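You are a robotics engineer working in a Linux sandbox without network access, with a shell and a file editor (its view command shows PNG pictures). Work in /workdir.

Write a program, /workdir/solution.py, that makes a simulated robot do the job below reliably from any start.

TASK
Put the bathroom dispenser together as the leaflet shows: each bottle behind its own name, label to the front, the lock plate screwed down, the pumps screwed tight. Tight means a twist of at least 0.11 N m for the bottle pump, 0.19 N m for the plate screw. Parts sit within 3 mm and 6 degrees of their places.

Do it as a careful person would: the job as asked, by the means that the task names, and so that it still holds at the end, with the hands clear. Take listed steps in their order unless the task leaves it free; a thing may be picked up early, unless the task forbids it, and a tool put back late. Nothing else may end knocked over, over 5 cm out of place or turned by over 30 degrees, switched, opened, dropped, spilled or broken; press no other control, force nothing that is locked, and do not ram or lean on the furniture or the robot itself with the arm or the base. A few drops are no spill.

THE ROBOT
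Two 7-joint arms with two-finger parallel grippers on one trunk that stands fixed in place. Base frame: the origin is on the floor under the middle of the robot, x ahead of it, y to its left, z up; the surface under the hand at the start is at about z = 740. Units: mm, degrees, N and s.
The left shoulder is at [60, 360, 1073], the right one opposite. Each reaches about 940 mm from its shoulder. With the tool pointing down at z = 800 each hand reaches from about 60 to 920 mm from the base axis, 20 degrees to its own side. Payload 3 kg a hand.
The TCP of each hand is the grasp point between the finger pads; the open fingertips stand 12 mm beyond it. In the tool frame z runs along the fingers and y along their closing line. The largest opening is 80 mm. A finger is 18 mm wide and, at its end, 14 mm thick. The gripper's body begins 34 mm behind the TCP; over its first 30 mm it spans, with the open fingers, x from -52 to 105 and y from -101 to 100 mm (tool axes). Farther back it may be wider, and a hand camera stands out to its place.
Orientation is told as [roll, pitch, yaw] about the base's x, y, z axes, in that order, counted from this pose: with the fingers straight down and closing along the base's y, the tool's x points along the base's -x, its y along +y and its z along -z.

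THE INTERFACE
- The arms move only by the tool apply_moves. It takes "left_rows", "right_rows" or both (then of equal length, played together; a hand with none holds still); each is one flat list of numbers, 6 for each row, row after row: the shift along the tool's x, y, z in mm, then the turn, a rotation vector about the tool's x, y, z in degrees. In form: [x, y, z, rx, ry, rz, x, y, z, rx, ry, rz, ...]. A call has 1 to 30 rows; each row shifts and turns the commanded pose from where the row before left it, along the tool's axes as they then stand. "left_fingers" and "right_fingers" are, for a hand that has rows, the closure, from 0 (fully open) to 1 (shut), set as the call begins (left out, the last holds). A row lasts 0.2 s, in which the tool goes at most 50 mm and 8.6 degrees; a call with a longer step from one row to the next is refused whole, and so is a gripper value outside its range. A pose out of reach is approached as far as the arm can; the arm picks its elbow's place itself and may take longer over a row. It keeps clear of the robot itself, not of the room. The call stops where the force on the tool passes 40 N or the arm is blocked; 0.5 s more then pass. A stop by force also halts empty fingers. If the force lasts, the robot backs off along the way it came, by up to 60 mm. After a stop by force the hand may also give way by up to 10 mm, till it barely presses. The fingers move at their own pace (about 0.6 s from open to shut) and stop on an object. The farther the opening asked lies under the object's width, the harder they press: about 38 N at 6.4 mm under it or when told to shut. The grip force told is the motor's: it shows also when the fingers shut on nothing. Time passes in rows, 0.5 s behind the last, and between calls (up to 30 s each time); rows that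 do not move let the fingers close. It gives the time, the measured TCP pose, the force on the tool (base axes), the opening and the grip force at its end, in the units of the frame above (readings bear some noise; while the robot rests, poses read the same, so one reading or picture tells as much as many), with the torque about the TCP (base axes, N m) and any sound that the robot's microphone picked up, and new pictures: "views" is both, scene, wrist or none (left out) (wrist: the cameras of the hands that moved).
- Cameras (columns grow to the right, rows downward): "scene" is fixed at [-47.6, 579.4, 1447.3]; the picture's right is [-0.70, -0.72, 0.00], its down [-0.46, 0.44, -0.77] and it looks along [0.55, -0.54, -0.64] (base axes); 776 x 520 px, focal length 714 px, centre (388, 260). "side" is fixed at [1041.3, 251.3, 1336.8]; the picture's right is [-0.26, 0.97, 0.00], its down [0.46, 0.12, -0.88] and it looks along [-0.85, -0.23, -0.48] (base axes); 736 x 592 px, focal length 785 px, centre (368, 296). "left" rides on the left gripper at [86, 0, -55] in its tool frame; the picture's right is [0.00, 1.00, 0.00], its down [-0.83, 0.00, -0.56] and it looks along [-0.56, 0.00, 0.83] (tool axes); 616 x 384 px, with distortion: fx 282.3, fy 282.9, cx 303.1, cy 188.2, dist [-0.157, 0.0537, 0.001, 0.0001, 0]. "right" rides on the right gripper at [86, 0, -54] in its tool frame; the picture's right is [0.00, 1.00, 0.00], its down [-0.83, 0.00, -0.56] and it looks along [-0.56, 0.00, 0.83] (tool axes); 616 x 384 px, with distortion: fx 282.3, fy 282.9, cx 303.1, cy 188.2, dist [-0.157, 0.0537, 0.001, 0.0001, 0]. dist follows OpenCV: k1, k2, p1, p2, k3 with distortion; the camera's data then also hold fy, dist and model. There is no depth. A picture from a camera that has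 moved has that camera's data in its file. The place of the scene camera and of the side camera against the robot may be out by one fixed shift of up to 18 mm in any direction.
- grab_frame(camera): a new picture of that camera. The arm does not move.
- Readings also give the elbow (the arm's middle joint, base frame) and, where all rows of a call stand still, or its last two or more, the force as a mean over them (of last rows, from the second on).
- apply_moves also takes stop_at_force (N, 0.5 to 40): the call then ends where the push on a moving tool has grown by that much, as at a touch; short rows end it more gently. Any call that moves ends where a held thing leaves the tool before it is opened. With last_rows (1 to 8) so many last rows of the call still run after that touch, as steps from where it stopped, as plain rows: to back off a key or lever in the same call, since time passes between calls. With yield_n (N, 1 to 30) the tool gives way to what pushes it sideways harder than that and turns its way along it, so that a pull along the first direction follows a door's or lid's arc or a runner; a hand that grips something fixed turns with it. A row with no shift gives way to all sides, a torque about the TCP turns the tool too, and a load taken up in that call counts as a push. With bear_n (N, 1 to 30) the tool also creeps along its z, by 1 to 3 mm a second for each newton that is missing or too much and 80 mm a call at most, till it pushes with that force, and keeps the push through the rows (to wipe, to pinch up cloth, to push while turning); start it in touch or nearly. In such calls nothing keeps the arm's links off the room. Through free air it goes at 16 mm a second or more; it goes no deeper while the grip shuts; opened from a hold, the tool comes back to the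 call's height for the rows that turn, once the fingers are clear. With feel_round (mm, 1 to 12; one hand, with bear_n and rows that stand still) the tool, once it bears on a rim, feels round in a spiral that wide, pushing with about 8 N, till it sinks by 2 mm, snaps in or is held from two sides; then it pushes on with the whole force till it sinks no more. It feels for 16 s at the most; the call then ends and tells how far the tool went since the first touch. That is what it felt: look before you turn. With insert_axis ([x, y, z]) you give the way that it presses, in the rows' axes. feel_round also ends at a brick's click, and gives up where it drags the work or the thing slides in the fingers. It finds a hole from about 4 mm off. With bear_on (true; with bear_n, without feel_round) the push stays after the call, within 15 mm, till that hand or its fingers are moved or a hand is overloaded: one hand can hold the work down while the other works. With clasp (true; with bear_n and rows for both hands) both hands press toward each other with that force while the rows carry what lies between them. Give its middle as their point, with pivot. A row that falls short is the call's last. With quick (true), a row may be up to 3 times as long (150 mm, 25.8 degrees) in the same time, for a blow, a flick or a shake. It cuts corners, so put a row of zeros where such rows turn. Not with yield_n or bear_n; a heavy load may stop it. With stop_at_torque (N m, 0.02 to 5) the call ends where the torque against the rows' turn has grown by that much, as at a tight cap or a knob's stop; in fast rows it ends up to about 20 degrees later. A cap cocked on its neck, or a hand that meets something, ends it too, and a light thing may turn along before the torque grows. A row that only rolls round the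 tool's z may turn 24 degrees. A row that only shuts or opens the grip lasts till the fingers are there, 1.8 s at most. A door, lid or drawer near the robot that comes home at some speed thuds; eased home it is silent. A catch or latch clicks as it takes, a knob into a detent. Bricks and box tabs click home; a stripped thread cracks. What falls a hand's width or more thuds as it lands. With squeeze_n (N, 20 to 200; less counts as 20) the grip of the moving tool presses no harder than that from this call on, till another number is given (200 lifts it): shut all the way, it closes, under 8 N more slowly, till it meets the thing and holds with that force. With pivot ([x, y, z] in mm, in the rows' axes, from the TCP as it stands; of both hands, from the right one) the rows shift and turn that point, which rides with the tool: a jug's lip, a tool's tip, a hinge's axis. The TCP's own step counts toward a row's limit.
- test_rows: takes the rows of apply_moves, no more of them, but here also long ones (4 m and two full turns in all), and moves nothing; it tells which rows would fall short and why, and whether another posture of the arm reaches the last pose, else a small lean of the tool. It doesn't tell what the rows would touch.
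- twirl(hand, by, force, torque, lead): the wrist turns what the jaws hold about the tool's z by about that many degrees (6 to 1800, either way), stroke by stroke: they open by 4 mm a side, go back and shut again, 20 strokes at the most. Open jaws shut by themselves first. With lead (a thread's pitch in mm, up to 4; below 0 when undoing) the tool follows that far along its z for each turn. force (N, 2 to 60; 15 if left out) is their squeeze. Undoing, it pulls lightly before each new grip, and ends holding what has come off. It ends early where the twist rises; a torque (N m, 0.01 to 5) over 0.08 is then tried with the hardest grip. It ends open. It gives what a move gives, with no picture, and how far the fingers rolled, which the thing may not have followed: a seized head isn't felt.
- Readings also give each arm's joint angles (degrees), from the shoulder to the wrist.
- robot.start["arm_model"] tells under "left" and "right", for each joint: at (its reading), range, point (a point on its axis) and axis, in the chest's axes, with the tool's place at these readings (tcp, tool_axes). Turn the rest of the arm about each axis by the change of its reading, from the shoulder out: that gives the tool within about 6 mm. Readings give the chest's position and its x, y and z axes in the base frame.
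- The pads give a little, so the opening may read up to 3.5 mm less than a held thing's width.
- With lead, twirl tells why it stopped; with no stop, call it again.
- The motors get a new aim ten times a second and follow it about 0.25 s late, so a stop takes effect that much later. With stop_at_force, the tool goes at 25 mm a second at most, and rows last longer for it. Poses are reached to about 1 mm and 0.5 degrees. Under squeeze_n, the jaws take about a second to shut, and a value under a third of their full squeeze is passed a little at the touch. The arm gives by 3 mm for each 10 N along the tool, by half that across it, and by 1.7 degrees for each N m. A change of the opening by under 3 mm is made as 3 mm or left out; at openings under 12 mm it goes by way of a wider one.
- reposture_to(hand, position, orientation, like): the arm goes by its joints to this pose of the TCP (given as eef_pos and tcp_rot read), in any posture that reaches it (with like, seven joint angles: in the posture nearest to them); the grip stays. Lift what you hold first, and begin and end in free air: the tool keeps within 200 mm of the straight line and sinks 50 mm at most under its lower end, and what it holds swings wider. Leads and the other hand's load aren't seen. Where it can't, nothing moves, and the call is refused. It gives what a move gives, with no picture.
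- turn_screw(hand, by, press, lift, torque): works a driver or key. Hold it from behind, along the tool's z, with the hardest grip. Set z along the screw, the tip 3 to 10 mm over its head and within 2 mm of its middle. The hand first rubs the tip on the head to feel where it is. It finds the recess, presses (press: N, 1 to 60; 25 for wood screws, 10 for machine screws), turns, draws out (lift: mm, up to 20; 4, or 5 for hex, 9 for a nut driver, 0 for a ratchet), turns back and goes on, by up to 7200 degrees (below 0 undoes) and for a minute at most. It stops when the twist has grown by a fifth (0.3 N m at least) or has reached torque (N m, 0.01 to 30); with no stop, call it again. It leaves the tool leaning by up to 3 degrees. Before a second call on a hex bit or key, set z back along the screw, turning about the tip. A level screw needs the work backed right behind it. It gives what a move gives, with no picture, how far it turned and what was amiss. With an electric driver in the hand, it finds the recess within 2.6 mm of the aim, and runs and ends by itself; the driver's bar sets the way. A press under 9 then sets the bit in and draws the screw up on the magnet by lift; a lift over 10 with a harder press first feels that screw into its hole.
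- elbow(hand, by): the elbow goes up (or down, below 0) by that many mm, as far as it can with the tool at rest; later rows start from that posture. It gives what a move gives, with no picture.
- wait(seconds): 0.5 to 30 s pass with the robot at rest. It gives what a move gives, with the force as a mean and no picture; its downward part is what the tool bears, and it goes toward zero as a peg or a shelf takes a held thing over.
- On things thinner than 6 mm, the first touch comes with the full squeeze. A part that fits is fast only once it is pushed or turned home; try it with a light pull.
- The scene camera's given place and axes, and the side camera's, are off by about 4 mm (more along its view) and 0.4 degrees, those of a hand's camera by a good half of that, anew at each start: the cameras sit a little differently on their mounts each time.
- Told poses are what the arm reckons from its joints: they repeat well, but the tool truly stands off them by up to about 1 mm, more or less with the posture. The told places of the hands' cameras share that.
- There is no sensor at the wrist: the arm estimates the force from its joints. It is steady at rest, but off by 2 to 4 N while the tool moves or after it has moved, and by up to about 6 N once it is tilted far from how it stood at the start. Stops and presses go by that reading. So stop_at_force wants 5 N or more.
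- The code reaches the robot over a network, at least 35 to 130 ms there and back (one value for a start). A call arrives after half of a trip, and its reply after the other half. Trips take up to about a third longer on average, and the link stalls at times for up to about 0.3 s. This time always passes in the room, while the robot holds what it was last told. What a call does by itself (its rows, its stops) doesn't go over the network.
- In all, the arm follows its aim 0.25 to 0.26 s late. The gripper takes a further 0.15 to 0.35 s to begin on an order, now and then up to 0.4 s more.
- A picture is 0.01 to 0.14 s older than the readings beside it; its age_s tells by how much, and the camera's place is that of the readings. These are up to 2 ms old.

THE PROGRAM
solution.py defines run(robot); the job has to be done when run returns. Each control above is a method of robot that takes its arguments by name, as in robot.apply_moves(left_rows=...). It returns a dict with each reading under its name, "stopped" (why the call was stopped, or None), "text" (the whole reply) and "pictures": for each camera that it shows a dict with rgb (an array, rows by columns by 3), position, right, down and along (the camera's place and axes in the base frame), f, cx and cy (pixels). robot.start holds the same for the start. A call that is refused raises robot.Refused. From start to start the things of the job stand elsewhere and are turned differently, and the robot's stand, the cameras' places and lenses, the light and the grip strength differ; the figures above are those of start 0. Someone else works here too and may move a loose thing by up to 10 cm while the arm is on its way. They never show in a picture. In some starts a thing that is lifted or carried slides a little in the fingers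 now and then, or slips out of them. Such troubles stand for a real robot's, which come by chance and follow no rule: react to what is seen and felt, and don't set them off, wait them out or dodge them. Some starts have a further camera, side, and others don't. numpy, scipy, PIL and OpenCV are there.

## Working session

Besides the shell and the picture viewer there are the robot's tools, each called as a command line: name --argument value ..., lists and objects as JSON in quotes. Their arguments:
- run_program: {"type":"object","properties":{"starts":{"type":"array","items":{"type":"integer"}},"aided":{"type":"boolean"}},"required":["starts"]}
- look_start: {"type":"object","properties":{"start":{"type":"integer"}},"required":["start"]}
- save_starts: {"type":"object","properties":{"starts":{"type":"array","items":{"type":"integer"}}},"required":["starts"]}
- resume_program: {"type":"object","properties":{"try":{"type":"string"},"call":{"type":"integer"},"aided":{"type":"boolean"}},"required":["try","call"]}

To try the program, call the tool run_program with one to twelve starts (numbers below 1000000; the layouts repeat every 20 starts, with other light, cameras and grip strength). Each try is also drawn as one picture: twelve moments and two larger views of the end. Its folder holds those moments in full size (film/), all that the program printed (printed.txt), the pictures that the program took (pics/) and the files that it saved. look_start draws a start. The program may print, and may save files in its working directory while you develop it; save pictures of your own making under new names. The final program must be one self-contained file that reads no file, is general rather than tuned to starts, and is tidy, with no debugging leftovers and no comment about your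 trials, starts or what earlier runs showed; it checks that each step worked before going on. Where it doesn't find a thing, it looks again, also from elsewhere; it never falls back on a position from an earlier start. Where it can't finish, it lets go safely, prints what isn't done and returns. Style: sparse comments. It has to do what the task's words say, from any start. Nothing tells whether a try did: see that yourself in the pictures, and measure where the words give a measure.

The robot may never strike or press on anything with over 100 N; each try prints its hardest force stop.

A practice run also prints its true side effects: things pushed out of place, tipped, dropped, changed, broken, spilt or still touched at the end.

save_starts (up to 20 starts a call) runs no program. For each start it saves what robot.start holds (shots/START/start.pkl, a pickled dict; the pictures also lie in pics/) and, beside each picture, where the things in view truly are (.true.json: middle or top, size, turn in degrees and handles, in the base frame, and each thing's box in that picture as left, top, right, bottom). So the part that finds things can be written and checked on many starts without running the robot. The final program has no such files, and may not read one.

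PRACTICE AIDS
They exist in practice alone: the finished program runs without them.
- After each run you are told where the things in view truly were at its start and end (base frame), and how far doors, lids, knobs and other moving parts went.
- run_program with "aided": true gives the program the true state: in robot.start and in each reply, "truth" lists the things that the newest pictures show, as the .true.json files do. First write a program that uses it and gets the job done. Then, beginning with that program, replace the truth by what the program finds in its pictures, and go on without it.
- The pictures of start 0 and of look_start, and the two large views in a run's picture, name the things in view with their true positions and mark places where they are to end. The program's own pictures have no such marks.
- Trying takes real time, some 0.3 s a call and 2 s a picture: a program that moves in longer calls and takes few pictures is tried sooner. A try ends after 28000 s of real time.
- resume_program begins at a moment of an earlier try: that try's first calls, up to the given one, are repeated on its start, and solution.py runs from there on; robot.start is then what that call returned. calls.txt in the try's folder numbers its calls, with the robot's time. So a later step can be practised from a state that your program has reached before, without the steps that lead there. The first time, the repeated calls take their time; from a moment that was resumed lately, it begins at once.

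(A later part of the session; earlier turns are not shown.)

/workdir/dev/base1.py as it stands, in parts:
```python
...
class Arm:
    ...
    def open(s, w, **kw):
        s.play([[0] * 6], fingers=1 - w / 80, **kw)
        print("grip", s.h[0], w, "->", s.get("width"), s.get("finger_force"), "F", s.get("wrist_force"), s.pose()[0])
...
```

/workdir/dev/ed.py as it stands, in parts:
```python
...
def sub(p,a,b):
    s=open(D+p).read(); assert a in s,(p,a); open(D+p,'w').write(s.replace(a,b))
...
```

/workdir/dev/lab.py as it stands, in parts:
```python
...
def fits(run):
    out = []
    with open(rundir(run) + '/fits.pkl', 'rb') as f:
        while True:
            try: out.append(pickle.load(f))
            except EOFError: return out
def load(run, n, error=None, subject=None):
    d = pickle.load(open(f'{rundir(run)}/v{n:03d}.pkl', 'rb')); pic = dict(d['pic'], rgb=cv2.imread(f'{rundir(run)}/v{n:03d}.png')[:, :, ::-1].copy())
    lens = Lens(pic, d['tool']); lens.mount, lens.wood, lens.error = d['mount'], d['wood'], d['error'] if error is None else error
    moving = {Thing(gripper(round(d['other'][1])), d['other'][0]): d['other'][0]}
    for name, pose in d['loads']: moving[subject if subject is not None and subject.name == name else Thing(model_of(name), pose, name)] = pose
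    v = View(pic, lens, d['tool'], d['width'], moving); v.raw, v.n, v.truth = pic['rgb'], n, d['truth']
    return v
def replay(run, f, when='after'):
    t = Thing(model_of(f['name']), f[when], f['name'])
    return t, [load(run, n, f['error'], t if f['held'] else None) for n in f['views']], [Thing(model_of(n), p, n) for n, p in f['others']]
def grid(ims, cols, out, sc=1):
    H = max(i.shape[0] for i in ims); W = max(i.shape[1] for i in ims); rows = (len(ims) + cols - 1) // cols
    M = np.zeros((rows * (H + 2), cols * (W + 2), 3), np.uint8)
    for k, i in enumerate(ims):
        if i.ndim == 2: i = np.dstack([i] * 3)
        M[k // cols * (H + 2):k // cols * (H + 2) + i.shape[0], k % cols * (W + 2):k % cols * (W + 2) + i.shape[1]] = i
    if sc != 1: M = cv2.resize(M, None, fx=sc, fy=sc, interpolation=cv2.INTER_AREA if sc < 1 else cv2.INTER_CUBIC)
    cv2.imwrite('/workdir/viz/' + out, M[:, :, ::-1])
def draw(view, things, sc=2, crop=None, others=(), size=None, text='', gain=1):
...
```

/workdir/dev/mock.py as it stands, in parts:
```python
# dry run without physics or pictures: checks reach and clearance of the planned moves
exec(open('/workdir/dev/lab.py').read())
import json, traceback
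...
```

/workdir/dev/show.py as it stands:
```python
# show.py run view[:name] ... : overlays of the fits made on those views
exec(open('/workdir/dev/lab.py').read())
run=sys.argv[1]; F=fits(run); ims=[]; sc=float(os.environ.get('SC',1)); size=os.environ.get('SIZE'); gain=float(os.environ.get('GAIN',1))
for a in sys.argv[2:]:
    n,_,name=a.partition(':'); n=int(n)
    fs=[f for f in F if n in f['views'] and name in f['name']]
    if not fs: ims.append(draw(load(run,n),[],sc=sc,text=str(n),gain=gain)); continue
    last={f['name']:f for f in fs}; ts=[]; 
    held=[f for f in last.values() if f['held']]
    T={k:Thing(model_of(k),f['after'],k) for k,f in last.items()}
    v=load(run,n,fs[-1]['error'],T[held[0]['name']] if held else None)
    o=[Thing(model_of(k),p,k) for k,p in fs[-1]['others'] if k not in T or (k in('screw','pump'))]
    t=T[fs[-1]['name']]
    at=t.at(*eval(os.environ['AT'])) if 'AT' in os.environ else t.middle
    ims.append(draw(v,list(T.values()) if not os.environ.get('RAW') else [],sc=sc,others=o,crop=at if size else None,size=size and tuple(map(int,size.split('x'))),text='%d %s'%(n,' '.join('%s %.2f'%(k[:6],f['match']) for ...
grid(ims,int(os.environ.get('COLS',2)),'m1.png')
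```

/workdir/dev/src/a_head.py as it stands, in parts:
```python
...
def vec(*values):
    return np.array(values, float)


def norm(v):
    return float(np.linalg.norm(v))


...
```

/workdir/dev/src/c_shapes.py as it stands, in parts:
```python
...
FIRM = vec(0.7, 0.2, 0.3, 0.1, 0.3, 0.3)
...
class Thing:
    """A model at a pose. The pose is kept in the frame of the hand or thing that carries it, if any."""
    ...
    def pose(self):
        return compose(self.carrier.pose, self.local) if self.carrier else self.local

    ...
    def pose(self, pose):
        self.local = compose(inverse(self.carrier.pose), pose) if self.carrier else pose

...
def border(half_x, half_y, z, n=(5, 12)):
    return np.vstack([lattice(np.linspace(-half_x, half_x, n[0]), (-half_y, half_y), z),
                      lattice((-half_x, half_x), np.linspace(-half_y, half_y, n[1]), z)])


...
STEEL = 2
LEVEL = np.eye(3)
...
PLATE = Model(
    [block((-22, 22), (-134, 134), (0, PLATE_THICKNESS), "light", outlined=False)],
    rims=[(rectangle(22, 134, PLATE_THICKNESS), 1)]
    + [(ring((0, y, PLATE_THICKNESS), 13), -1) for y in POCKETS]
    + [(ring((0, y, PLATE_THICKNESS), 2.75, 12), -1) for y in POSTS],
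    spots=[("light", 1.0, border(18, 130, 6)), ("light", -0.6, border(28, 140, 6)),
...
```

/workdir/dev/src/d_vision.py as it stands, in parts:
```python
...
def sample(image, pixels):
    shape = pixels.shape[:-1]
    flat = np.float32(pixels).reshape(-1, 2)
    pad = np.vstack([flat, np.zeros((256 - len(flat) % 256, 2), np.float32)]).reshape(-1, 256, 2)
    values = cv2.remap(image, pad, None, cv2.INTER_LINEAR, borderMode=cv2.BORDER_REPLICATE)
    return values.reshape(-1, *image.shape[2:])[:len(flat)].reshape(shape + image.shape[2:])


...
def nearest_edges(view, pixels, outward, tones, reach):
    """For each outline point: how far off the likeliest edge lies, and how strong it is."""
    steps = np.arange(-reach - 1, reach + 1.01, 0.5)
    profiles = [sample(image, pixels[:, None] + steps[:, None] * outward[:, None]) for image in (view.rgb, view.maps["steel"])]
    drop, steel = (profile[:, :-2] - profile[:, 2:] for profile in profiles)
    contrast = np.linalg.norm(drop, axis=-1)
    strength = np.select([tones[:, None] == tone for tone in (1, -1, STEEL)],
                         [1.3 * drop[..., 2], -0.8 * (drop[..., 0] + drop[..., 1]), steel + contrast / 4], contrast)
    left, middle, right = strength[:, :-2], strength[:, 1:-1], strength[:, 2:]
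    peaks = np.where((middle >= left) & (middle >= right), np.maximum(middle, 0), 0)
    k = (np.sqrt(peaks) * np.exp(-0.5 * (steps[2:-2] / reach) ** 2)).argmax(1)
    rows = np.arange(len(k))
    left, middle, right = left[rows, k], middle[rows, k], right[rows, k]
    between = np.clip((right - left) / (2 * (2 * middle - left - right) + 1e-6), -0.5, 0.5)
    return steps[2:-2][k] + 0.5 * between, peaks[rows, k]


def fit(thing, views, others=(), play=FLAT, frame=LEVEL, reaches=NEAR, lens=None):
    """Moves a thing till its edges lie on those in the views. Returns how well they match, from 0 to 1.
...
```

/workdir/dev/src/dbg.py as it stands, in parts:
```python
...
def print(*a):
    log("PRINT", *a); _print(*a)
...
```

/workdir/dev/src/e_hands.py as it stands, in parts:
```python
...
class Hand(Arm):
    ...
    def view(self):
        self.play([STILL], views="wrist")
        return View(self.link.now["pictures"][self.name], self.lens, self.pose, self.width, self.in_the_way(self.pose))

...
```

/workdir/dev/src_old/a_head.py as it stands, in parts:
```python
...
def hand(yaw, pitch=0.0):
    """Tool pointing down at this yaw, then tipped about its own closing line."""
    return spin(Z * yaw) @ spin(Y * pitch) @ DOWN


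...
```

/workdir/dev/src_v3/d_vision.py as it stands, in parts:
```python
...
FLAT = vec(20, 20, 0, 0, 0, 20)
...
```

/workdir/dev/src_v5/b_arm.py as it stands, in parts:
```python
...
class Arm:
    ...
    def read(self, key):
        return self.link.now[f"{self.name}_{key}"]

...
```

```bash
cd /workdir/runs; for r in 034_start41 034_start43 034_start45; do awk '/===== put in the right screw/{f=1} /pressed/{if(f) exit} f' $r/log.txt | grep -E "fit screw|close_on|lower|settle" | tail -n +3 | cut -c1-150; echo; done
```

```text
 316   fit screw      m1.00 v56 [327.6 -15.3 769.9] yaw 0.1 tilt 0.0 d [-0.3 -0.3  0. ] 0.0  | err  -0.4  -0.3  -0.1 tyaw 0 tilt 0
 318   fit screw      m0.77 v57 [328.6 -15.  769.9] yaw 0.1 tilt 0.0 d [1.  0.2 0. ] 0.0  | err   0.6  -0.0  -0.1 tyaw 0 tilt 0
 321   settle -> None r [327.9 -14.5 793.9] [0.0, 0.0, 0.3] F [1.1, -1.2, 0.6] Tz 0.04 w 19.5
 324   close_on -> None r [328.9 -14.7 778.6] [-0.1, 0.1, -0.2] F [0.4, -0.9, 1.4] Tz 0.14 w 7.8
 330   fit screw      m0.90 v58 [ 514.2 -222.   933.9] yaw 0.4 tilt 0.2 d [-0.9 -0.  -0. ] 0.0 HELD | err   0.2  -0.0  -0.1 tyaw 1 tilt 1
 330   fit screw      m0.92 v58 [ 514.7 -222.   933.6] yaw 0.4 tilt 0.4 d [-0.4 -0.  -0.4] 0.2 HELD | err   0.7  -0.0  -0.4 tyaw 1 tilt 1
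 331   settle -> None r [ 515.3 -222.   907.5] [0.0, -0.2, 0.4] F [0.0, 0.8, 1.4] Tz 0.07 w 7.8
 332   fit screw      m0.91 v59 [ 514.1 -221.9  898.6] yaw 0.4 tilt 0.2 d [ 0.  0. -0.] 0.0 HELD | err  -0.9   0.1  -0.4 tyaw 1 tilt 1
 332   fit screw      m0.94 v59 [ 514.9 -221.9  897.9] yaw 0.4 tilt 3.4 d [ 0.8  0.  -0.7] 3.2 HELD | err   0.3   0.1  -1.1 tyaw 1 tilt 1
 333   settle -> None r [ 515.3 -221.9  907.5] [0.0, -0.2, 0.4] F [0.0, 0.8, 1.1] Tz 0.07 w 7.8
 334   fit screw      m0.88 v60 [ 514.2 -221.9  898.6] yaw 0.4 tilt 0.2 d [ 0.  0. -0.] 0.0 HELD | err  -0.8   0.1  -0.4 tyaw 1 tilt 1
 334   fit screw      m0.94 v60 [ 514.9 -221.9  897.9] yaw 0.4 tilt 3.5 d [ 0.7  0.  -0.7] 3.3 HELD | err   0.4   0.1  -1.0 tyaw 1 tilt 1
 334   fit screw hole m1.00 v60 [ 514.8 -221.9  876.9] yaw 0.0 tilt 0.0 d [ 0.3 -0.1  0. ] 0.0  | err  -0.2   0.1 -14.6 tyaw 1 tilt 1
 335   settle -> None r [ 516.1 -222.   906.5] [0.1, 0.3, -0.1] F [0.3, 0.2, 1.3] Tz -0.02 w 7.8
 337   lower -> 7.3 r [ 516.4 -222.   902. ] [0.1, 0.3, -0.1] F [-0.2, 0.4, 1.1] Tz 0.02 w 7.8
 342   lower -> 0.3 r [ 513.8 -222.3  895. ] [-0.2, 0.2, 0.0] F [0.8, 0.2, 1.4] Tz -0.05 w 8.1

 302   fit screw      m1.00 v53 [277.6  35.1 769.7] yaw 0.1 tilt 0.0 d [-0.2  0.4 -0. ] 0.0  | err  -0.4   0.1  -0.3 tyaw 0 tilt 0
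 304   fit screw      m0.77 v54 [278.8  35.  769.7] yaw 0.1 tilt 0.0 d [ 1.2 -0.  -0. ] 0.0  | err   0.8   0.0  -0.3 tyaw 0 tilt 0
 307   settle -> None r [278.5  34.7 793.2] [0.0, 0.1, 0.1] F [1.4, 0.6, -0.4] Tz 0.14 w 19.6
 309   close_on -> None r [279.   35.4 778.9] [0.0, 0.0, 0.1] F [0.6, -0.9, 0.6] Tz 0.25 w 7.9
 315   fit screw      m0.91 v55 [ 461.5 -172.4  934.2] yaw 0.1 tilt 0.0 d [-1.8 -0.1 -0.1] 0.0 HELD | err  -1.5  -0.4   0.2 tyaw 1 tilt 0
 315   fit screw      m0.87 v55 [ 462.  -172.4  933.6] yaw 0.1 tilt 1.6 d [-1.3 -0.1 -0.6] 1.6 HELD | err  -0.7  -0.4  -0.4 tyaw 1 tilt 0
 316   settle -> None r [ 465.1 -172.   906.8] [-0.3, -0.3, 0.1] F [1.6, -0.5, -0.7] Tz 0.25 w 7.7
 317   fit screw      m0.78 v56 [ 463.1 -172.1  898. ] yaw 0.1 tilt 0.4 d [-0.1  0.  -0. ] 0.0 HELD | err  -0.9  -0.1  -0.0 tyaw 1 tilt 0
 317   fit screw      m0.73 v56 [ 463.1 -172.1  898. ] yaw 0.1 tilt 1.0 d [-0.1  0.   0. ] 1.3 HELD | err  -1.0  -0.1   0.0 tyaw 1 tilt 0
 320   settle -> None r [ 465.9 -172.2  907.3] [-0.1, 0.0, -0.3] F [1.4, -0.2, -0.7] Tz 0.16 w 7.7
 321   fit screw      m0.88 v57 [ 464.1 -172.2  898.2] yaw -0.3 tilt 0.1 d [ 0.3  0.  -0. ] 0.0 HELD | err  -0.9  -0.2   0.2 tyaw 1 tilt 0
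 321   fit screw      m0.87 v57 [ 465.6 -172.2  897.1] yaw -0.3 tilt 0.3 d [ 1.9  0.1 -1.1] 0.3 HELD | err   0.7  -0.2  -0.9 tyaw 1 tilt 0
 321   fit screw hole m0.81 v57 [ 463.4 -172.5  876.7] yaw 0.0 tilt 0.0 d [ 0.2 -0.   0. ] 0.0  | err  -1.6  -0.5 -13.8 tyaw 1 tilt 0
 324   settle -> None r [ 464.9 -172.4  907. ] [-0.1, 0.0, -0.3] F [0.3, -1.3, -0.5] Tz 0.12 w 7.7
 326   lower -> 7.8 r [ 465.3 -172.3  902.6] [-0.1, 0.0, -0.3] F [2.2, -1.6, -0.5] Tz 0.12 w 7.7
 331   lower -> 0.8 r [ 463.1 -172.1  895.6] [0.0, 0.0, -0.3] F [1.2, 0.0, 1.2] Tz 0.18 w 7.7

 356   fit screw      m0.95 v68 [377.6  85.6 770. ] yaw -0.1 tilt 0.0 d [ 0.6 -0.9  0. ] 0.0  | err  -0.4   0.6  -0.0 tyaw 0 tilt 0
 359   fit screw      m0.72 v69 [377.7  85.6 770. ] yaw -0.1 tilt 0.0 d [0.1 0.1 0. ] 0.0  | err  -0.3   0.6  -0.0 tyaw 0 tilt 0
 359   settle -> None r [377.7  85.9 793.2] [-0.1, 0.0, -0.1] F [-0.7, 1.5, 0.9] Tz -0.04 w 19.8
 362   close_on -> None r [377.7  85.2 778.8] [0.0, 0.0, -0.1] F [0.0, -0.7, 0.2] Tz 0.07 w 8.0
 368   fit screw      m0.88 v70 [ 564.9 -122.4  934.1] yaw 0.1 tilt 0.0 d [ 0.2 -0.1  0. ] 0.0 HELD | err  -0.1   0.6   0.1 tyaw 0 tilt 2
 368   fit screw      m0.96 v70 [ 565.6 -122.4  933.5] yaw 0.1 tilt 4.0 d [ 0.9 -0.1 -0.6] 4.0 HELD | err   1.2   0.6  -0.5 tyaw 0 tilt 2
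 369   settle -> None r [ 564.6 -121.6  906.7] [0.1, 0.0, 0.1] F [-0.5, 0.6, -0.1] Tz 0.02 w 8.0
 370   fit screw      m0.89 v71 [ 564.7 -121.8  898.2] yaw 0.1 tilt 0.0 d [ 0.1 -0.1  0. ] 0.0 HELD | err  -0.3   0.2   0.2 tyaw 0 tilt 2
 370   fit screw      m0.90 v71 [ 564.3 -121.8  898.4] yaw 0.1 tilt 0.8 d [-0.3 -0.1  0.2] 0.8 HELD | err  -0.6   0.2   0.4 tyaw 0 tilt 2
 372   settle -> None r [ 564.6 -121.7  906.9] [0.0, 0.0, 0.6] F [1.1, 0.6, -0.2] Tz -0.15 w 8.0
 373   fit screw      m0.90 v72 [ 564.7 -121.9  898.1] yaw 0.6 tilt 0.0 d [-0. -0.  0.] 0.0 HELD | err  -0.3   0.1   0.1 tyaw 1 tilt 2
 373   fit screw      m0.87 v72 [ 564.4 -121.9  898.3] yaw 0.6 tilt 0.9 d [-0.3 -0.   0.2] 0.9 HELD | err  -0.5   0.1   0.3 tyaw 1 tilt 2
 373   fit screw hole m1.00 v72 [ 565.4 -121.9  877. ] yaw 0.0 tilt 0.0 d [0.3 0.1 0. ] 0.0  | err   0.4   0.1 -13.5 tyaw 1 tilt 2
 375   settle -> None r [ 565.4 -121.5  906.3] [0.0, 0.0, 0.1] F [0.8, 1.1, 0.2] Tz -0.08 w 8.0
 376   lower -> 7.3 r [ 565.5 -122.1  902.1] [0.0, 0.0, 0.1] F [-0.6, 1.2, 1.3] Tz -0.04 w 8.0
 382   lower -> 0.2 r [ 562.9 -121.7  895. ] [-0.1, -0.1, 0.4] F [1.5, 1.8, 1.4] Tz -0.11 w 8.0
```

resume_program --try "034_start46" --call 52 --aided true

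```text
start 46: the program ran to its end; ended at 1092 s after 479 calls; force stops 0; side effects: bathset driver is still touched; picture: runs/036_start46/film.png
truly, at the start (base frame, mm): shampoo dispenser bottle middle [403.0, 350.0, 817.0], turned -90.0 degrees; shower gel dispenser bottle middle [548.0, 340.0, 817.0], turned -90.0 degrees; lotion dispenser bottle middle [468.0, 255.0, 817.0], turned -90.0 degrees; lock plate middle [458.0, 50.0, 764.0], turned -90.0 degrees; bottle pump middle [401.0, -155.0, 823.0], turned -90.0 degrees; bottle pump middle [441.0, -245.0, 823.0], turned -90.0 degrees; bottle pump middle [531.0, -175.0, 823.0], turned -90.0 degrees; plate screw middle [378.0, 195.0, 762.0], turned -90.0 degrees; plate screw middle [378.0, 135.0, 762.0], turned -90.0 degrees; dispenser leaflet middle [732.0, 8.0, 873.0], turned -90.0 degrees; dispenser holder middle [563.0, 50.0, 811.0], turned -90.0 degrees; dispenser job board middle [478.0, 50.0, 800.0], turned -90.0 degrees; cross screwdriver middle [378.0, -10.0, 765.0], turned -90.0 degrees
truly, at the end (base frame, mm): shampoo dispenser bottle middle [563.0, 122.0, 829.0], turned -89.0 degrees; shower gel dispenser bottle middle [564.0, 52.0, 829.0], turned -90.0 degrees; lotion dispenser bottle middle [565.0, -18.0, 829.0], turned -89.0 degrees; lock plate middle [566.0, 52.0, 875.0], turned -89.0 degrees; bottle pump middle [401.0, -155.0, 823.0], turned -90.0 degrees; bottle pump middle [441.0, -245.0, 823.0], turned -90.0 degrees; bottle pump middle [531.0, -175.0, 823.0], turned -90.0 degrees; plate screw middle [563.0, 174.0, 875.0], turned -98.0 degrees; plate screw middle [578.0, -60.0, 881.0], turned -11.0 degrees; cross screwdriver middle [570.0, -55.0,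 995.0], turned 91.0 degrees; dispenser leaflet middle [732.0, 8.0, 873.0], turned -90.0 degrees; dispenser holder middle [564.0, 52.0, 811.0], turned -89.0 degrees; dispenser job board middle [478.0, 50.0, 800.0], turned -90.0 degrees
Could not seat the lotion bottle: the lotion bottle slipped out of the fingers.
Could not seat the shower gel bottle: the left arm was stopped: stopped in row 5 (left hand): the held thing left the tool; the commanded pose is now the measured one.
Could not put in the right screw: the lock plate is not where it was.
Could not tighten the right screw: the left arm was stopped: stopped in row 1 (left hand): the held thing left the tool; the commanded pose is now the measured one.
Could not tighten the right screw: the screw's head does not show.
Could not tighten the right screw: the screw's head does not show.
Could not tighten the right screw: the screw's head does not show.
Could not tighten the right screw: the screw's head does not show.
Could not tighten the right screw: the screw's head does not show.
Not done: tighten the right screw 10
```

```bash
cd /workdir/runs/036_start46; grep -n -E "=====|PRINT|heard|plan|^ *[0-9]* # (shift|stand_up|put_aside|set_down)|proud" log.txt | cut -c1-150 | head -60; awk '/===== put in the right screw/{f=1} /===== put in the left/{exit} f' log.txt | grep -v " view "| cut -c1-165 | tail -n +8
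```

```text
1: ===== seat the lotion bottle call 52
5: 100 PRINT Could not seat the lotion bottle: the lotion bottle slipped out of the fingers.
9: 112 ===== seat the lotion bottle call 64
23: 130 # stand_up lotion bottle  call 72
25: 130   plan lotion bottle None 0.1s
26: 130 # shift lotion bottle  call 72
27: 130   plan lotion bottle ('0.29', 'left', 'yaw -1 z114 lean-0 open60 skew2 off3') 0.7s
36: 178 # set_down left  call 83
79: 214   plan lotion bottle ('0.88', 'left', 'yaw -88 z101 lean35 open66') 0.1s
88: 229 # set_down left  call 106
101: 249   plan lotion bottle ('0.87', 'left', 'yaw 90') 0.1s
128: 290 ===== seat the shampoo bottle call 141
141: 312   plan shampoo bottle ('1.05', 'left', 'yaw -89') 0.0s
168: 351 ===== take the lock plate call 180
174: 354   plan lock plate ('0.37', 'right', 'yaw 90') 0.3s
183: 374 ===== seat the shower gel bottle call 194
190: 379   plan shower gel bottle ('0.00', 'left', 'yaw -90') 0.1s
199: 392    >> heard: thud
201: 392 PRINT Could not seat the shower gel bottle: the left arm was stopped: stopped in row 5 (left hand): the held thing left the tool; the command
292: 407 ===== seat the shower gel bottle call 215
311: 436   plan shower gel bottle ('0.00', 'left', 'yaw -90') 0.0s
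337: 476 ===== lay the lock plate call 259
371: 511 ===== put in the right screw call 289
373: 511   plan screw ('2.65', 'left', 'yaw -180') 0.1s
374: 511   plan screw ('3.19', 'left', 'yaw -180') 0.1s
379: 523   plan screw ('3.07', 'left', 'yaw -180') 0.5s
394: 541 PRINT Could not put in the right screw: the lock plate is not where it was.
419: 555 ===== put in the right screw call 316
421: 555   plan screw ('3.37', 'right', 'yaw 0') 0.1s
456: 602 proud 0.6861672200781186
458: 606 ===== put in the left screw call 339
460: 606   plan screw ('3.19', 'left', 'yaw -180') 0.1s
465: 609   plan screw ('3.34', 'left', 'yaw -180') 0.6s
509: 804 proud 2.2861672200780276
511: 807 ===== tighten the right screw call 374
519: 810   plan screwdriver ('0.50', 'left', 'yaw -90 z92 lean20 open50') 0.1s
529: 824    >> heard: thud
531: 824 PRINT Could not tighten the right screw: the left arm was stopped: stopped in row 1 (left hand): the held thing left the tool; the commanded 
535: 834 ===== tighten the right screw call 396
548: 848   plan screwdriver None 0.0s
549: 848 # shift screwdriver  call 404
550: 848   plan screwdriver ('0.50', 'right', 'yaw 68 z162 lean-0 open60 skew0 off20') 0.8s
559: 902 # set_down right  call 418
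573: 935   plan screwdriver ('1.43', 'left', 'yaw -136 z92 lean20 open50') 0.1s
611:1008 PRINT Could not tighten the right screw: the screw's head does not show.
617:1021 ===== tighten the right screw call 484
627:1028 PRINT Could not tighten the right screw: the screw's head does not show.
633:1044 ===== tighten the right screw call 499
643:1052 PRINT Could not tighten the right screw: the screw's head does not show.
649:1064 ===== tighten the right screw call 513
659:1071 PRINT Could not tighten the right screw: the screw's head does not show.
665:1085 ===== tighten the right screw call 527
675:1092 PRINT Could not tighten the right screw: the screw's head does not show.
676:1092 PRINT Not done: tighten the right screw 10
 523   plan screw ('3.07', 'left', 'yaw -180') 0.5s
 523 # pick screw  call 293
 529   fit screw      m0.69 v81 [378.1 135.3 769.5] yaw 0.2 tilt 0.0 d [0.2 0.5 0. ] 0.0  | err   0.1   0.3  -0.5 tyaw 0 tilt 0
 531   fit screw      m0.79 v82 [377.8 135.1 769.5] yaw 0.2 tilt 0.0 d [-0.3 -0.2  0. ] 0.0  | err  -0.2   0.1  -0.5 tyaw 0 tilt 0
 533   settle -> None l [378.  135.1 793.8] [-0.1, -0.2, -179.7] F [-1.0, -0.5, 0.9] Tz -0.25 w 20.2
 534   sink -> False l [378.2 134.8 778.5] [-0.1, -0.2, -179.8] F [-2.2, 0.0, 0.9] Tz -0.2 w 20.2
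 535   close_on -> None l [378.  134.8 778.6] [-0.1, -0.2, -179.8] F [-2.3, -0.1, 1.1] Tz -0.2 w 7.9
 538 # hover   call 304
 541   fit screw      m0.63 v83 [562.9 -70.8 934. ] yaw 0.2 tilt 0.1 d [-0.6  0.   0.1] 0.0 HELD | err  -1.1   0.2  -1.0 tyaw -5 tilt 2
 541   fit screw      m0.69 v83 [563.3 -70.8 934.6] yaw 0.2 tilt 3.9 d [-0.2 -0.   0.7] 3.9 HELD | err  -0.2   0.2  -0.4 tyaw -5 tilt 2
 541   fit lock plate m0.27 v83 [563.   50.7 871.5] yaw 0.2 tilt 0.0 d [-0.4  0.3  0. ] 0.1  | err   0.0  -0.3  -1.0 tyaw 0 tilt 0
 541   fit lock plate m0.27 v83 [563.   50.7 871.5] yaw 0.2 tilt 0.0 d [-0.4  0.3  0. ] 0.1  | err   0.0  -0.3  -1.0 tyaw 0 tilt 0
 541 PRINT Could not put in the right screw: the lock plate is not where it was.
 548   fit screw      m0.58 v84 [562.7 -71.2 963.8] yaw 0.2 tilt 0.1 d [-0.  0.  0.] 0.0 HELD | err  -1.3   0.8  -0.2 tyaw -5 tilt 2
 548   fit screw      m0.70 v84 [563.1 -71.2 964.4] yaw 0.2 tilt 3.8 d [0.4 0.  0.7] 3.8 HELD | err  -0.4   0.8   0.4 tyaw -5 tilt 2
 548   fit screw      m0.70 v84 [563.1 -71.2 964.4] yaw 0.2 tilt 3.8 d [0.4 0.  0.7] 3.8 HELD | err  -0.4   0.8   0.4 tyaw -5 tilt 2
 548   fit screw      m0.63 v84 [564.8 -71.2 964.7] yaw 0.2 tilt 6.0 d [3.3 0.  0.7] 2.0 HELD | err  -0.0   0.8   0.7 tyaw -5 tilt 2
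 548   fit screw      m0.60 v84 [564.8 -71.3 960.6] yaw 0.2 tilt 5.8 d [ 0.9 -0.1 -3.2] 2.2 HELD | err   1.6   0.7  -3.4 tyaw -5 tilt 2
 548   fit screw      m0.61 v84 [561.8 -71.2 962.4] yaw 0.2 tilt 15.5 d [ 1.5 -0.  -2. ] 0.5 HELD | err  -4.4   0.7  -1.3 tyaw -5 tilt 2
 548   fit screw      m0.47 v84 [566.6 -71.3 962.8] yaw 0.2 tilt 17.7 d [ 1.4 -0.1 -1.1] 1.7 HELD | err   5.1   0.7  -0.8 tyaw -5 tilt 2
 548   fit screw      m0.40 v84 [560.3 -71.2 964.4] yaw 0.2 tilt 25.0 d [ 1.4 -0.  -0.7] 1.0 HELD | err  -7.1   0.7   1.1 tyaw -5 tilt 2
 548   fit screw      m0.53 v84 [567.  -71.2 963.7] yaw 0.2 tilt 25.3 d [ 0.2 -0.1 -0.5] 0.7 HELD | err   6.4   0.8   0.5 tyaw -5 tilt 2
 548   fit screw      m0.47 v84 [563.1 -71.2 973.9] yaw 0.2 tilt 2.5 d [0.4 0.  4.2] 2.5 HELD | err  -0.5   0.8   9.9 tyaw -5 tilt 2
 548   fit screw      m0.41 v84 [560.7 -71.2 971.8] yaw 0.2 tilt 9.5 d [-0.8 -0.   1.8] 1.5 HELD | err  -4.7   0.8   7.9 tyaw -5 tilt 2
 548   fit screw      m0.73 v84 [564.2 -71.2 965.4] yaw 0.2 tilt 5.8 d [ 0.3 -0.  -4.3] 2.2 HELD | err   1.0   0.8   1.5 tyaw -5 tilt 2
 548   fit screw      m0.59 v84 [558.  -71.2 970.1] yaw 0.2 tilt 19.0 d [-2.2  0.  -0.3] 3.0 HELD | err  -8.6   0.8   6.5 tyaw -5 tilt 2
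 548   fit screw      m0.60 v84 [565.6 -71.2 966.6] yaw 0.2 tilt 11.4 d [ 0.4 -0.  -3.2] 4.6 HELD | err   3.2   0.8   2.8 tyaw -5 tilt 2
 548   fit screw      m0.51 v84 [559.4 -71.2 970.2] yaw 0.1 tilt 25.2 d [ 0.5  0.  -0.9] 0.8 HELD | err  -8.0   0.8   7.0 tyaw -5 tilt 2
 548   fit screw      m0.65 v84 [569.2 -71.2 970.1] yaw 0.2 tilt 25.7 d [ 2.5  0.  -0.1] 0.3 HELD | err   8.7   0.8   6.9 tyaw -5 tilt 2
 548   fit screw      m0.63 v84 [561.9 -71.3 958. ] yaw 0.2 tilt 1.2 d [-0.8 -0.1  0.2] 1.2 HELD | err  -2.0   0.7  -6.0 tyaw -5 tilt 2
 548   fit screw      m0.62 v84 [562.4 -71.3 957.5] yaw 0.2 tilt 8.7 d [ 0.9 -0.1 -0.5] 0.7 HELD | err  -2.8   0.7  -6.4 tyaw -5 tilt 2
 548   fit screw      m0.65 v84 [561.9 -71.3 958.2] yaw 0.2 tilt 4.4 d [-2.1 -0.1  0.5] 3.6 HELD | err  -1.5   0.7  -5.8 tyaw -5 tilt 2
 548   fit screw      m0.78 v84 [560.7 -71.3 955.9] yaw 0.2 tilt 18.4 d [ 0.5 -0.  -2.4] 2.4 HELD | err  -5.8   0.7  -7.6 tyaw -5 tilt 2
 548 # find holder call 313
 555   fit holder     m0.98 v85 [562.4  50.2 749.5] yaw 0.1 tilt 0.0 d [-0.4  0.3  0. ] 0.1  | err  -0.6   0.2   1.5 tyaw 0 tilt 0
 555 ===== put in the right screw call 316
 555 # start_screw  call 316
 555   plan screw ('3.37', 'right', 'yaw 0') 0.1s
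 555 # find screw call 316
 555 # fetch screw  call 316
 555 # hover   call 316
 564   fit screw      m0.52 v86 [562.8 -71.8 933.1] yaw 0.2 tilt 0.2 d [-0. -0. -0.] 0.0 HELD | err  -3.2   0.2  -9.9 tyaw -6 tilt 19
 564   fit screw      m0.62 v86 [562.1 -71.8 931.9] yaw 0.2 tilt 1.1 d [-0.7 -0.  -1.3] 1.2 HELD | err  -4.0   0.2 -11.1 tyaw -6 tilt 19
 564   fit lock plate m0.80 v86 [562.7  50.7 871.5] yaw 0.2 tilt 0.0 d [-0.3 -0.1  0. ] 0.2  | err  -0.3  -0.3  -1.0 tyaw 0 tilt 0
 567   settle -> None l [561.5 -71.5 916. ] [0.1, 19.5, -179.8] F [-0.5, 1.3, -0.4] Tz -0.08 w 7.9
 568   fit screw      m0.56 v87 [563.7 -71.7 897.9] yaw 0.2 tilt 0.1 d [ 0.  -0.1 -0. ] 0.0 HELD | err  -3.3   0.3 -11.1 tyaw -6 tilt 20
 568   fit screw      m0.51 v87 [563.4 -71.6 897.3] yaw 0.2 tilt 0.5 d [-0.3 -0.1 -0.6] 0.4 HELD | err  -3.7   0.3 -11.7 tyaw -6 tilt 20
 568   fit lock plate m0.87 v87 [562.7  50.8 871.5] yaw 0.2 tilt 0.0 d [-0.   0.2  0. ] 0.0  | err  -0.3  -0.2  -1.0 tyaw 0 tilt 0
 569   settle -> None l [561.  -71.1 915.7] [0.1, 19.5, -179.8] F [0.5, 2.2, 0.8] Tz -0.09 w 7.9
 570   fit screw      m0.54 v88 [563.  -71.3 897.6] yaw 0.2 tilt 0.1 d [-0.1 -0.1 -0.1] 0.0 HELD | err  -4.0  -0.3 -11.4 tyaw -6 tilt 20
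 570   fit screw      m0.54 v88 [562.6 -71.3 896.9] yaw 0.2 tilt 0.3 d [-0.5 -0.1 -0.8] 0.2 HELD | err  -4.4  -0.3 -12.1 tyaw -6 tilt 20
 570   fit screw hole m1.00 v88 [563.  -71.2 876.5] yaw 0.0 tilt 0.0 d [-0.1 -0.   0. ] 0.0  | err  -4.0  -0.2 -25.0 tyaw -6 tilt 20
 570   settle -> None l [560.9 -71.1 915.7] [0.1, 19.5, -179.8] F [0.6, 2.2, 0.9] Tz -0.08 w 7.9
 573   sink -> False l [560.8 -71.1 900.8] [0.1, 19.6, -179.8] F [-0.7, 1.6, 2.0] Tz -0.17 w 7.9
 573   lower -> -2.8 l [560.8 -71.1 900.8] [0.1, 19.6, -179.8] F [-0.7, 1.6, 2.0] Tz -0.17 w 7.9
 574 pressed l [560.8 -71.1 900.8] [0.1, 19.6, -179.8] F [-0.6, 1.8, 3.3] Tz -0.17 w 7.9
 593    >> fingers rolled: 90.0
 593    >> strokes: 2
 593    >> stopped: the grip shut on nothing
 593 twirled l [560.9 -70.8 898.1] [19.9, 0.3, -89.9] F [-1.0, 1.3, 0.4] Tz -0.1 w 0.0
 595    >> fingers rolled: 0.0
 595    >> strokes: 0
 595    >> stopped: the jaws are shut, and hold nothing
 595 twirled l [560.9 -70.8 898.1] [19.9, 0.4, -89.9] F [-1.0, 1.4, 0.4] Tz -0.1 w 0.0
 597    >> fingers rolled: 0.0
 597    >> strokes: 0
 597    >> stopped: the jaws are shut, and hold nothing
 597 twirled l [560.9 -70.8 898.1] [19.9, 0.3, -89.9] F [-1.0, 1.3, 0.4] Tz -0.1 w 0.0
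 601   sink -> False l [563.3 -72.  893.2] [19.9, 0.3, -89.9] F [0.0, 2.7, 4.3] Tz -0.14 w 0.0
 602 proud 0.6861672200781186
 602 # withdraw  call 336
```

View /workdir/runs/036_start46/film.png

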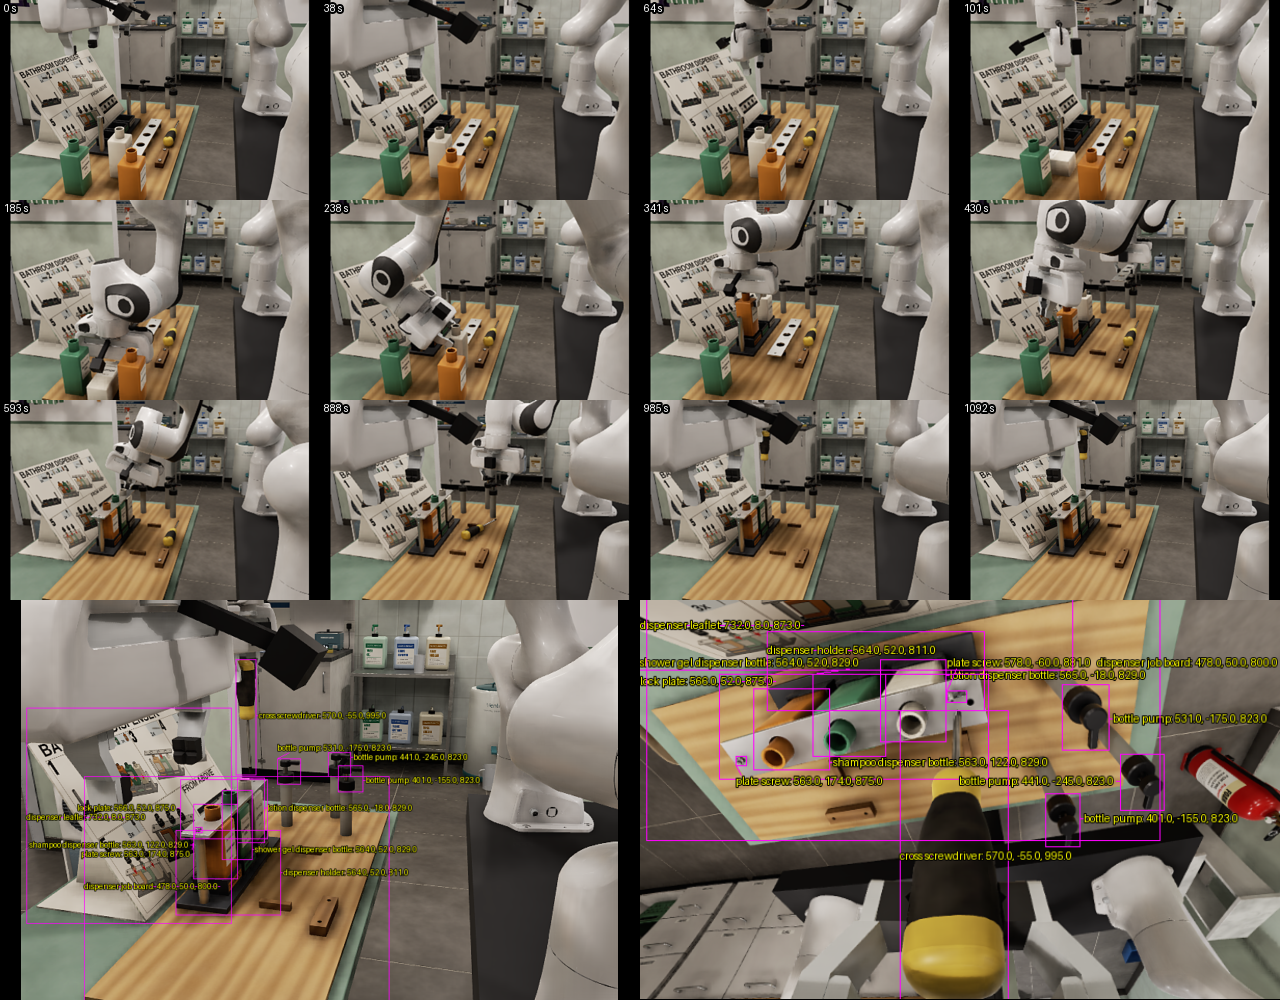

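```bash
cd /workdir; grep " view " runs/036_start46/log.txt | sed -n '/view 11[0-9]/p' | cut -c1-90 | head -12; COLS=2 SC=1 python3 dev/show.py 036_start46 83:plate 86:plate 90:xx 93:xx
```

```text
 941  view 110 left [442.1  10.4 804.8] [-0.1, 22.9, -135.8] q [  1  35  46 127 -69  52 -3
 961  view 111 right [ 479.6 -193.1 1105.1] [54.8, -0.4, -0.3] q [-37 -24  36 141  70  81 
 966  view 112 right [ 478.9 -136.3 1066.1] [54.2, 0.0, -0.3] q [-34 -20  43 143  76  71 -
 984  view 113 right [ 562.7  -60.1 1071.8] [-0.1, 0.2, 168.1] q [ -28   13   62  110  -13
 985  view 114 right [ 562.7  -60.  1071.8] [-0.1, 0.2, 168.0] q [ -28   13   62  110  -13
 990  view 115 right [ 572.7  -57.2 1067.2] [-0.2, -3.5, 168.5] q [ -25   18   60  106  -1
1008  view 116 right [ 572.4  -58.  1063.6] [-0.3, -3.1, 168.3] q [ -22   16   57  107  -1
1016  view 117 right [ 572.   -57.7 1130.2] [-0.3, -3.1, 168.3] q [ -23   13   58  100   -
1021  view 118 left [512.3  78.7 931.7] [0.0, -13.9, -30.0] q [-25  10  55 139 -20  22  16
1027  view 119 right [ 569.1  -59.2 1074.7] [-0.3, -3.7, 168.1] q [ -27   17   62  106  -1
```

View /workdir/viz/m1.png

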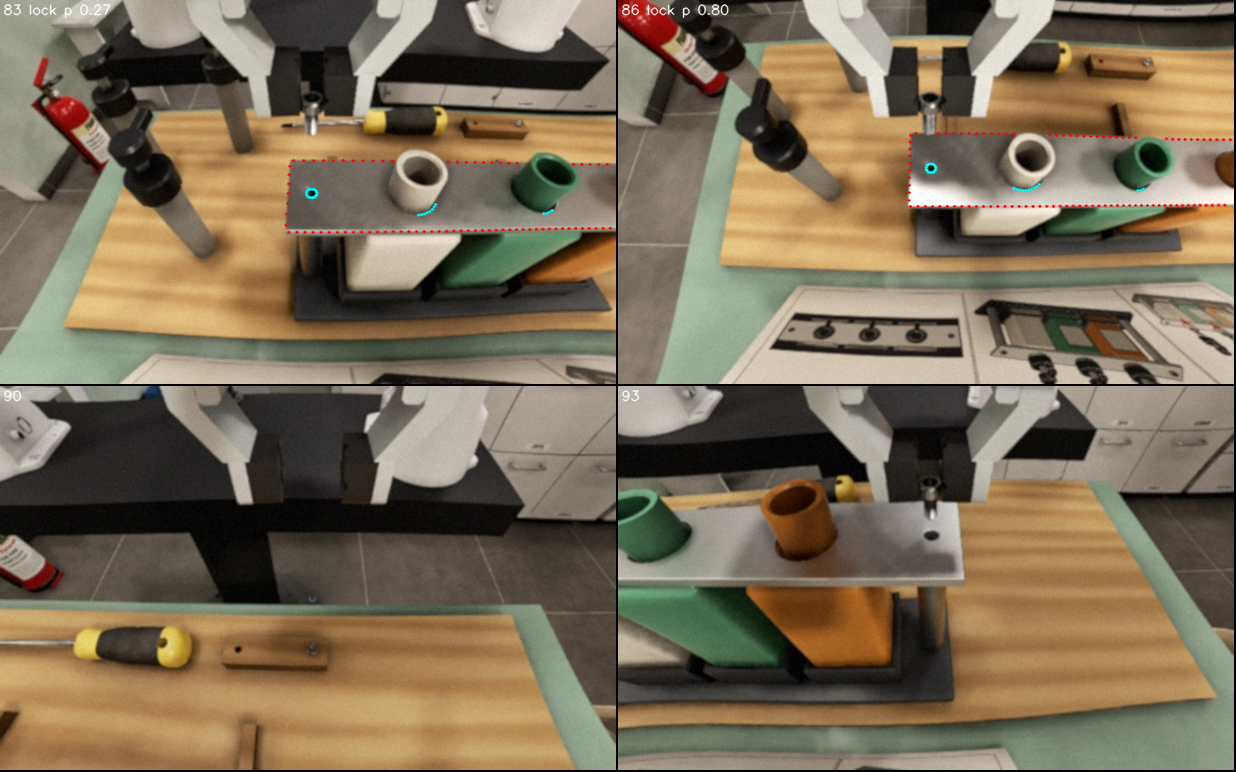

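```bash
cd /workdir; cat > /tmp/p.py <<'EOF'
exec(open('/workdir/dev/ed.py').read())
sub('d_vision.py','''                         [1.3 * drop[..., 2], -0.8 * (drop[..., 0] + drop[..., 1]), steel + contrast / 4], contrast)''',
'''                         [1.3 * drop[..., 2], -0.8 * (drop[..., 0] + drop[..., 1]), steel + contrast / 4], contrast)''')
EOF
cat > dev/t21.py <<'EOF'
exec(open('/workdir/dev/lab.py').read())
runs=['034_start41','034_start43','034_start45','034_start56','035_start42','036_start46']
recs=[]
for r in runs:
    for f in fits(r):
        if f['name']=='lock plate' and len(f['views'])==1:
            T=[q for q in f['truth'] if 'lock plate' in q['name']]
            t=Thing(PLATE,f['before'])
            if T and norm(t.middle-T[0]['centre'])<5: recs.append((r,f,vec(*T[0]['centre'])))
print(len(recs))
data=[(r,f,c,*replay(r,f,'before')) for r,f,c in recs]
_ne=nearest_edges
def variant(kind):
    def ne(view,pixels,outward,tones,reach):
        steps = np.arange(-reach - 1, reach + 1.01, 0.5)
        profiles = [sample(image, pixels[:, None] + steps[:, None] * outward[:, None]) for image in (view.rgb, view.maps["steel"])]
        drop, steel = (profile[:, :-2] - profile[:, 2:] for profile in profiles)
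        contrast = np.linalg.norm(drop, axis=-1)
        s={'old':1.3*drop[...,2],'steel':steel+contrast/4,'mix':np.maximum(1.3*drop[...,2],0.4*steel+contrast/4),'mix2':np.maximum(1.3*drop[...,2],0)+0.4*np.maximum(steel,0)}[kind]
        strength = np.select([tones[:, None] == tone for tone in (1, -1, STEEL)],[s, -0.8 * (drop[..., 0] + drop[..., 1]), steel + contrast / 4], contrast)
        left, middle, right = strength[:, :-2], strength[:, 1:-1], strength[:, 2:]
        peaks = np.where((middle >= left) & (middle >= right), np.maximum(middle, 0), 0)
        k = (np.sqrt(peaks) * np.exp(-0.5 * (steps[2:-2] / reach) ** 2)).argmax(1)
        rows = np.arange(len(k))
        left, middle, right = left[rows, k], middle[rows, k], right[rows, k]
        between = np.clip((right - left) / (2 * (2 * middle - left - right) + 1e-6), -0.5, 0.5)
        return steps[2:-2][k] + 0.5 * between, peaks[rows, k]
    return ne
old=PLATE.spots
for kind in ('old','old+','steel','mix','mix2'):
    nearest_edges=variant(kind.strip('+')); PLATE.spots=old if kind=='old' else old+[("grey",0.3,border(18,130,6))]
    M=[];E=[]
    for r,f,c,t,v,o in data:
        t.pose=f['before']; v[0].lens.error=f['error']
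        M.append(fit(t,v,o,FIRM if f['held'] else FLAT, v[0].hand.pose[1] if f['held'] else LEVEL)); E.append((t.middle-c)[:2])
    M=np.array(M);E=np.array(E)
    print(kind,np.sort(M)[:8],np.median(M).round(2),'err',E.mean(0),E.std(0),np.abs(E).max(0))
EOF
python3 dev/t21.py
```

```text
143
old [0.19 0.2  0.21 0.27 0.27 0.27 0.3  0.31] 0.94 err [0.09 0.16] [0.88 1.  ] [3.91 4.51]
old+ [0.19 0.2  0.21 0.27 0.3  0.31 0.31 0.33] 0.94 err [0.09 0.16] [0.88 1.  ] [3.91 4.51]
steel [0.2  0.21 0.22 0.26 0.27 0.28 0.3  0.34] 0.82 err [-0.    0.12] [0.9  0.99] [4.06 4.39]
mix [0.2  0.23 0.23 0.3  0.3  0.31 0.32 0.34] 0.95 err [0.08 0.15] [0.88 1.  ] [3.91 4.37]
mix2 [0.19 0.2  0.22 0.27 0.3  0.31 0.32 0.34] 0.93 err [0.06 0.14] [0.88 1.  ] [3.97 4.5 ]
```

```bash
cd /workdir; sed -i "s/if T and norm(t.middle-T\[0\]\['centre'\])<5:/if T and norm(t.middle-T[0]['centre'])<5 and abs(wrap(t.yaw-T[0]['yaw']-90,180))<2.5 and abs(np.degrees(np.arccos(min(1,t.R[2,2])))-T[0]['tilt'])<2 and (f['held'] or f['match']>0.45 or f['views']in([83],[69])):/; s/    print(kind,np.sort(M)\[:8\]/    print(kind,[(data[i][0][-2:],data[i][1]['views'][0],float(M[i].round(2))) for i in np.argsort(M)[:6]]/" dev/t21.py; python3 dev/t21.py
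```

```text
131
old [('46', 83, 0.27000001072883606), ('46', 83, 0.27000001072883606), ('46', 59, 0.6899999976158142), ('46', 59, 0.6899999976158142), ('46', 59, 0.6899999976158142), ('46', 86, 0.800000011920929)] 0.95 err [0.12 0.11] [0.91 0.64] [3.91 3.45]
old+ [('46', 59, 0.6899999976158142), ('46', 59, 0.6899999976158142), ('46', 59, 0.6899999976158142), ('46', 83, 0.7099999785423279), ('46', 83, 0.7099999785423279), ('46', 86, 0.800000011920929)] 0.95 err [0.12 0.11] [0.91 0.64] [3.91 3.45]
steel [('56', 84, 0.5199999809265137), ('43', 63, 0.550000011920929), ('43', 2, 0.5899999737739563), ('43', 8, 0.6000000238418579), ('41', 75, 0.6399999856948853), ('43', 73, 0.6499999761581421)] 0.84 err [0.01 0.06] [0.94 0.62] [4.06 3.59]
mix [('46', 59, 0.7099999785423279), ('46', 59, 0.7099999785423279), ('46', 59, 0.7099999785423279), ('46', 92, 0.8199999928474426), ('41', 50, 0.8299999833106995), ('41', 50, 0.8299999833106995)] 0.95 err [0.11 0.1 ] [0.92 0.64] [3.91 3.43]
mix2 [('46', 59, 0.7200000286102295), ('46', 59, 0.7200000286102295), ('46', 59, 0.7200000286102295), ('41', 50, 0.800000011920929), ('41', 50, 0.800000011920929), ('46', 92, 0.8100000023841858)] 0.93 err [0.08 0.1 ] [0.92 0.63] [3.97 3.44]
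```

```bash
cd /workdir; cat > /tmp/v.py <<'EOF'
exec(open('/workdir/dev/lab.py').read())
ims=[]
for n in (113,117,118,121,124,127):
    try: v=load('036_start46',n)
    except Exception: continue
    ims.append(draw(v,[],sc=4,crop=vec(572,-60,879),size=(400,300),text=str(n)))
grid(ims,3,'m1.png')
EOF
python3 /tmp/v.py
```

```text
(no output)
```

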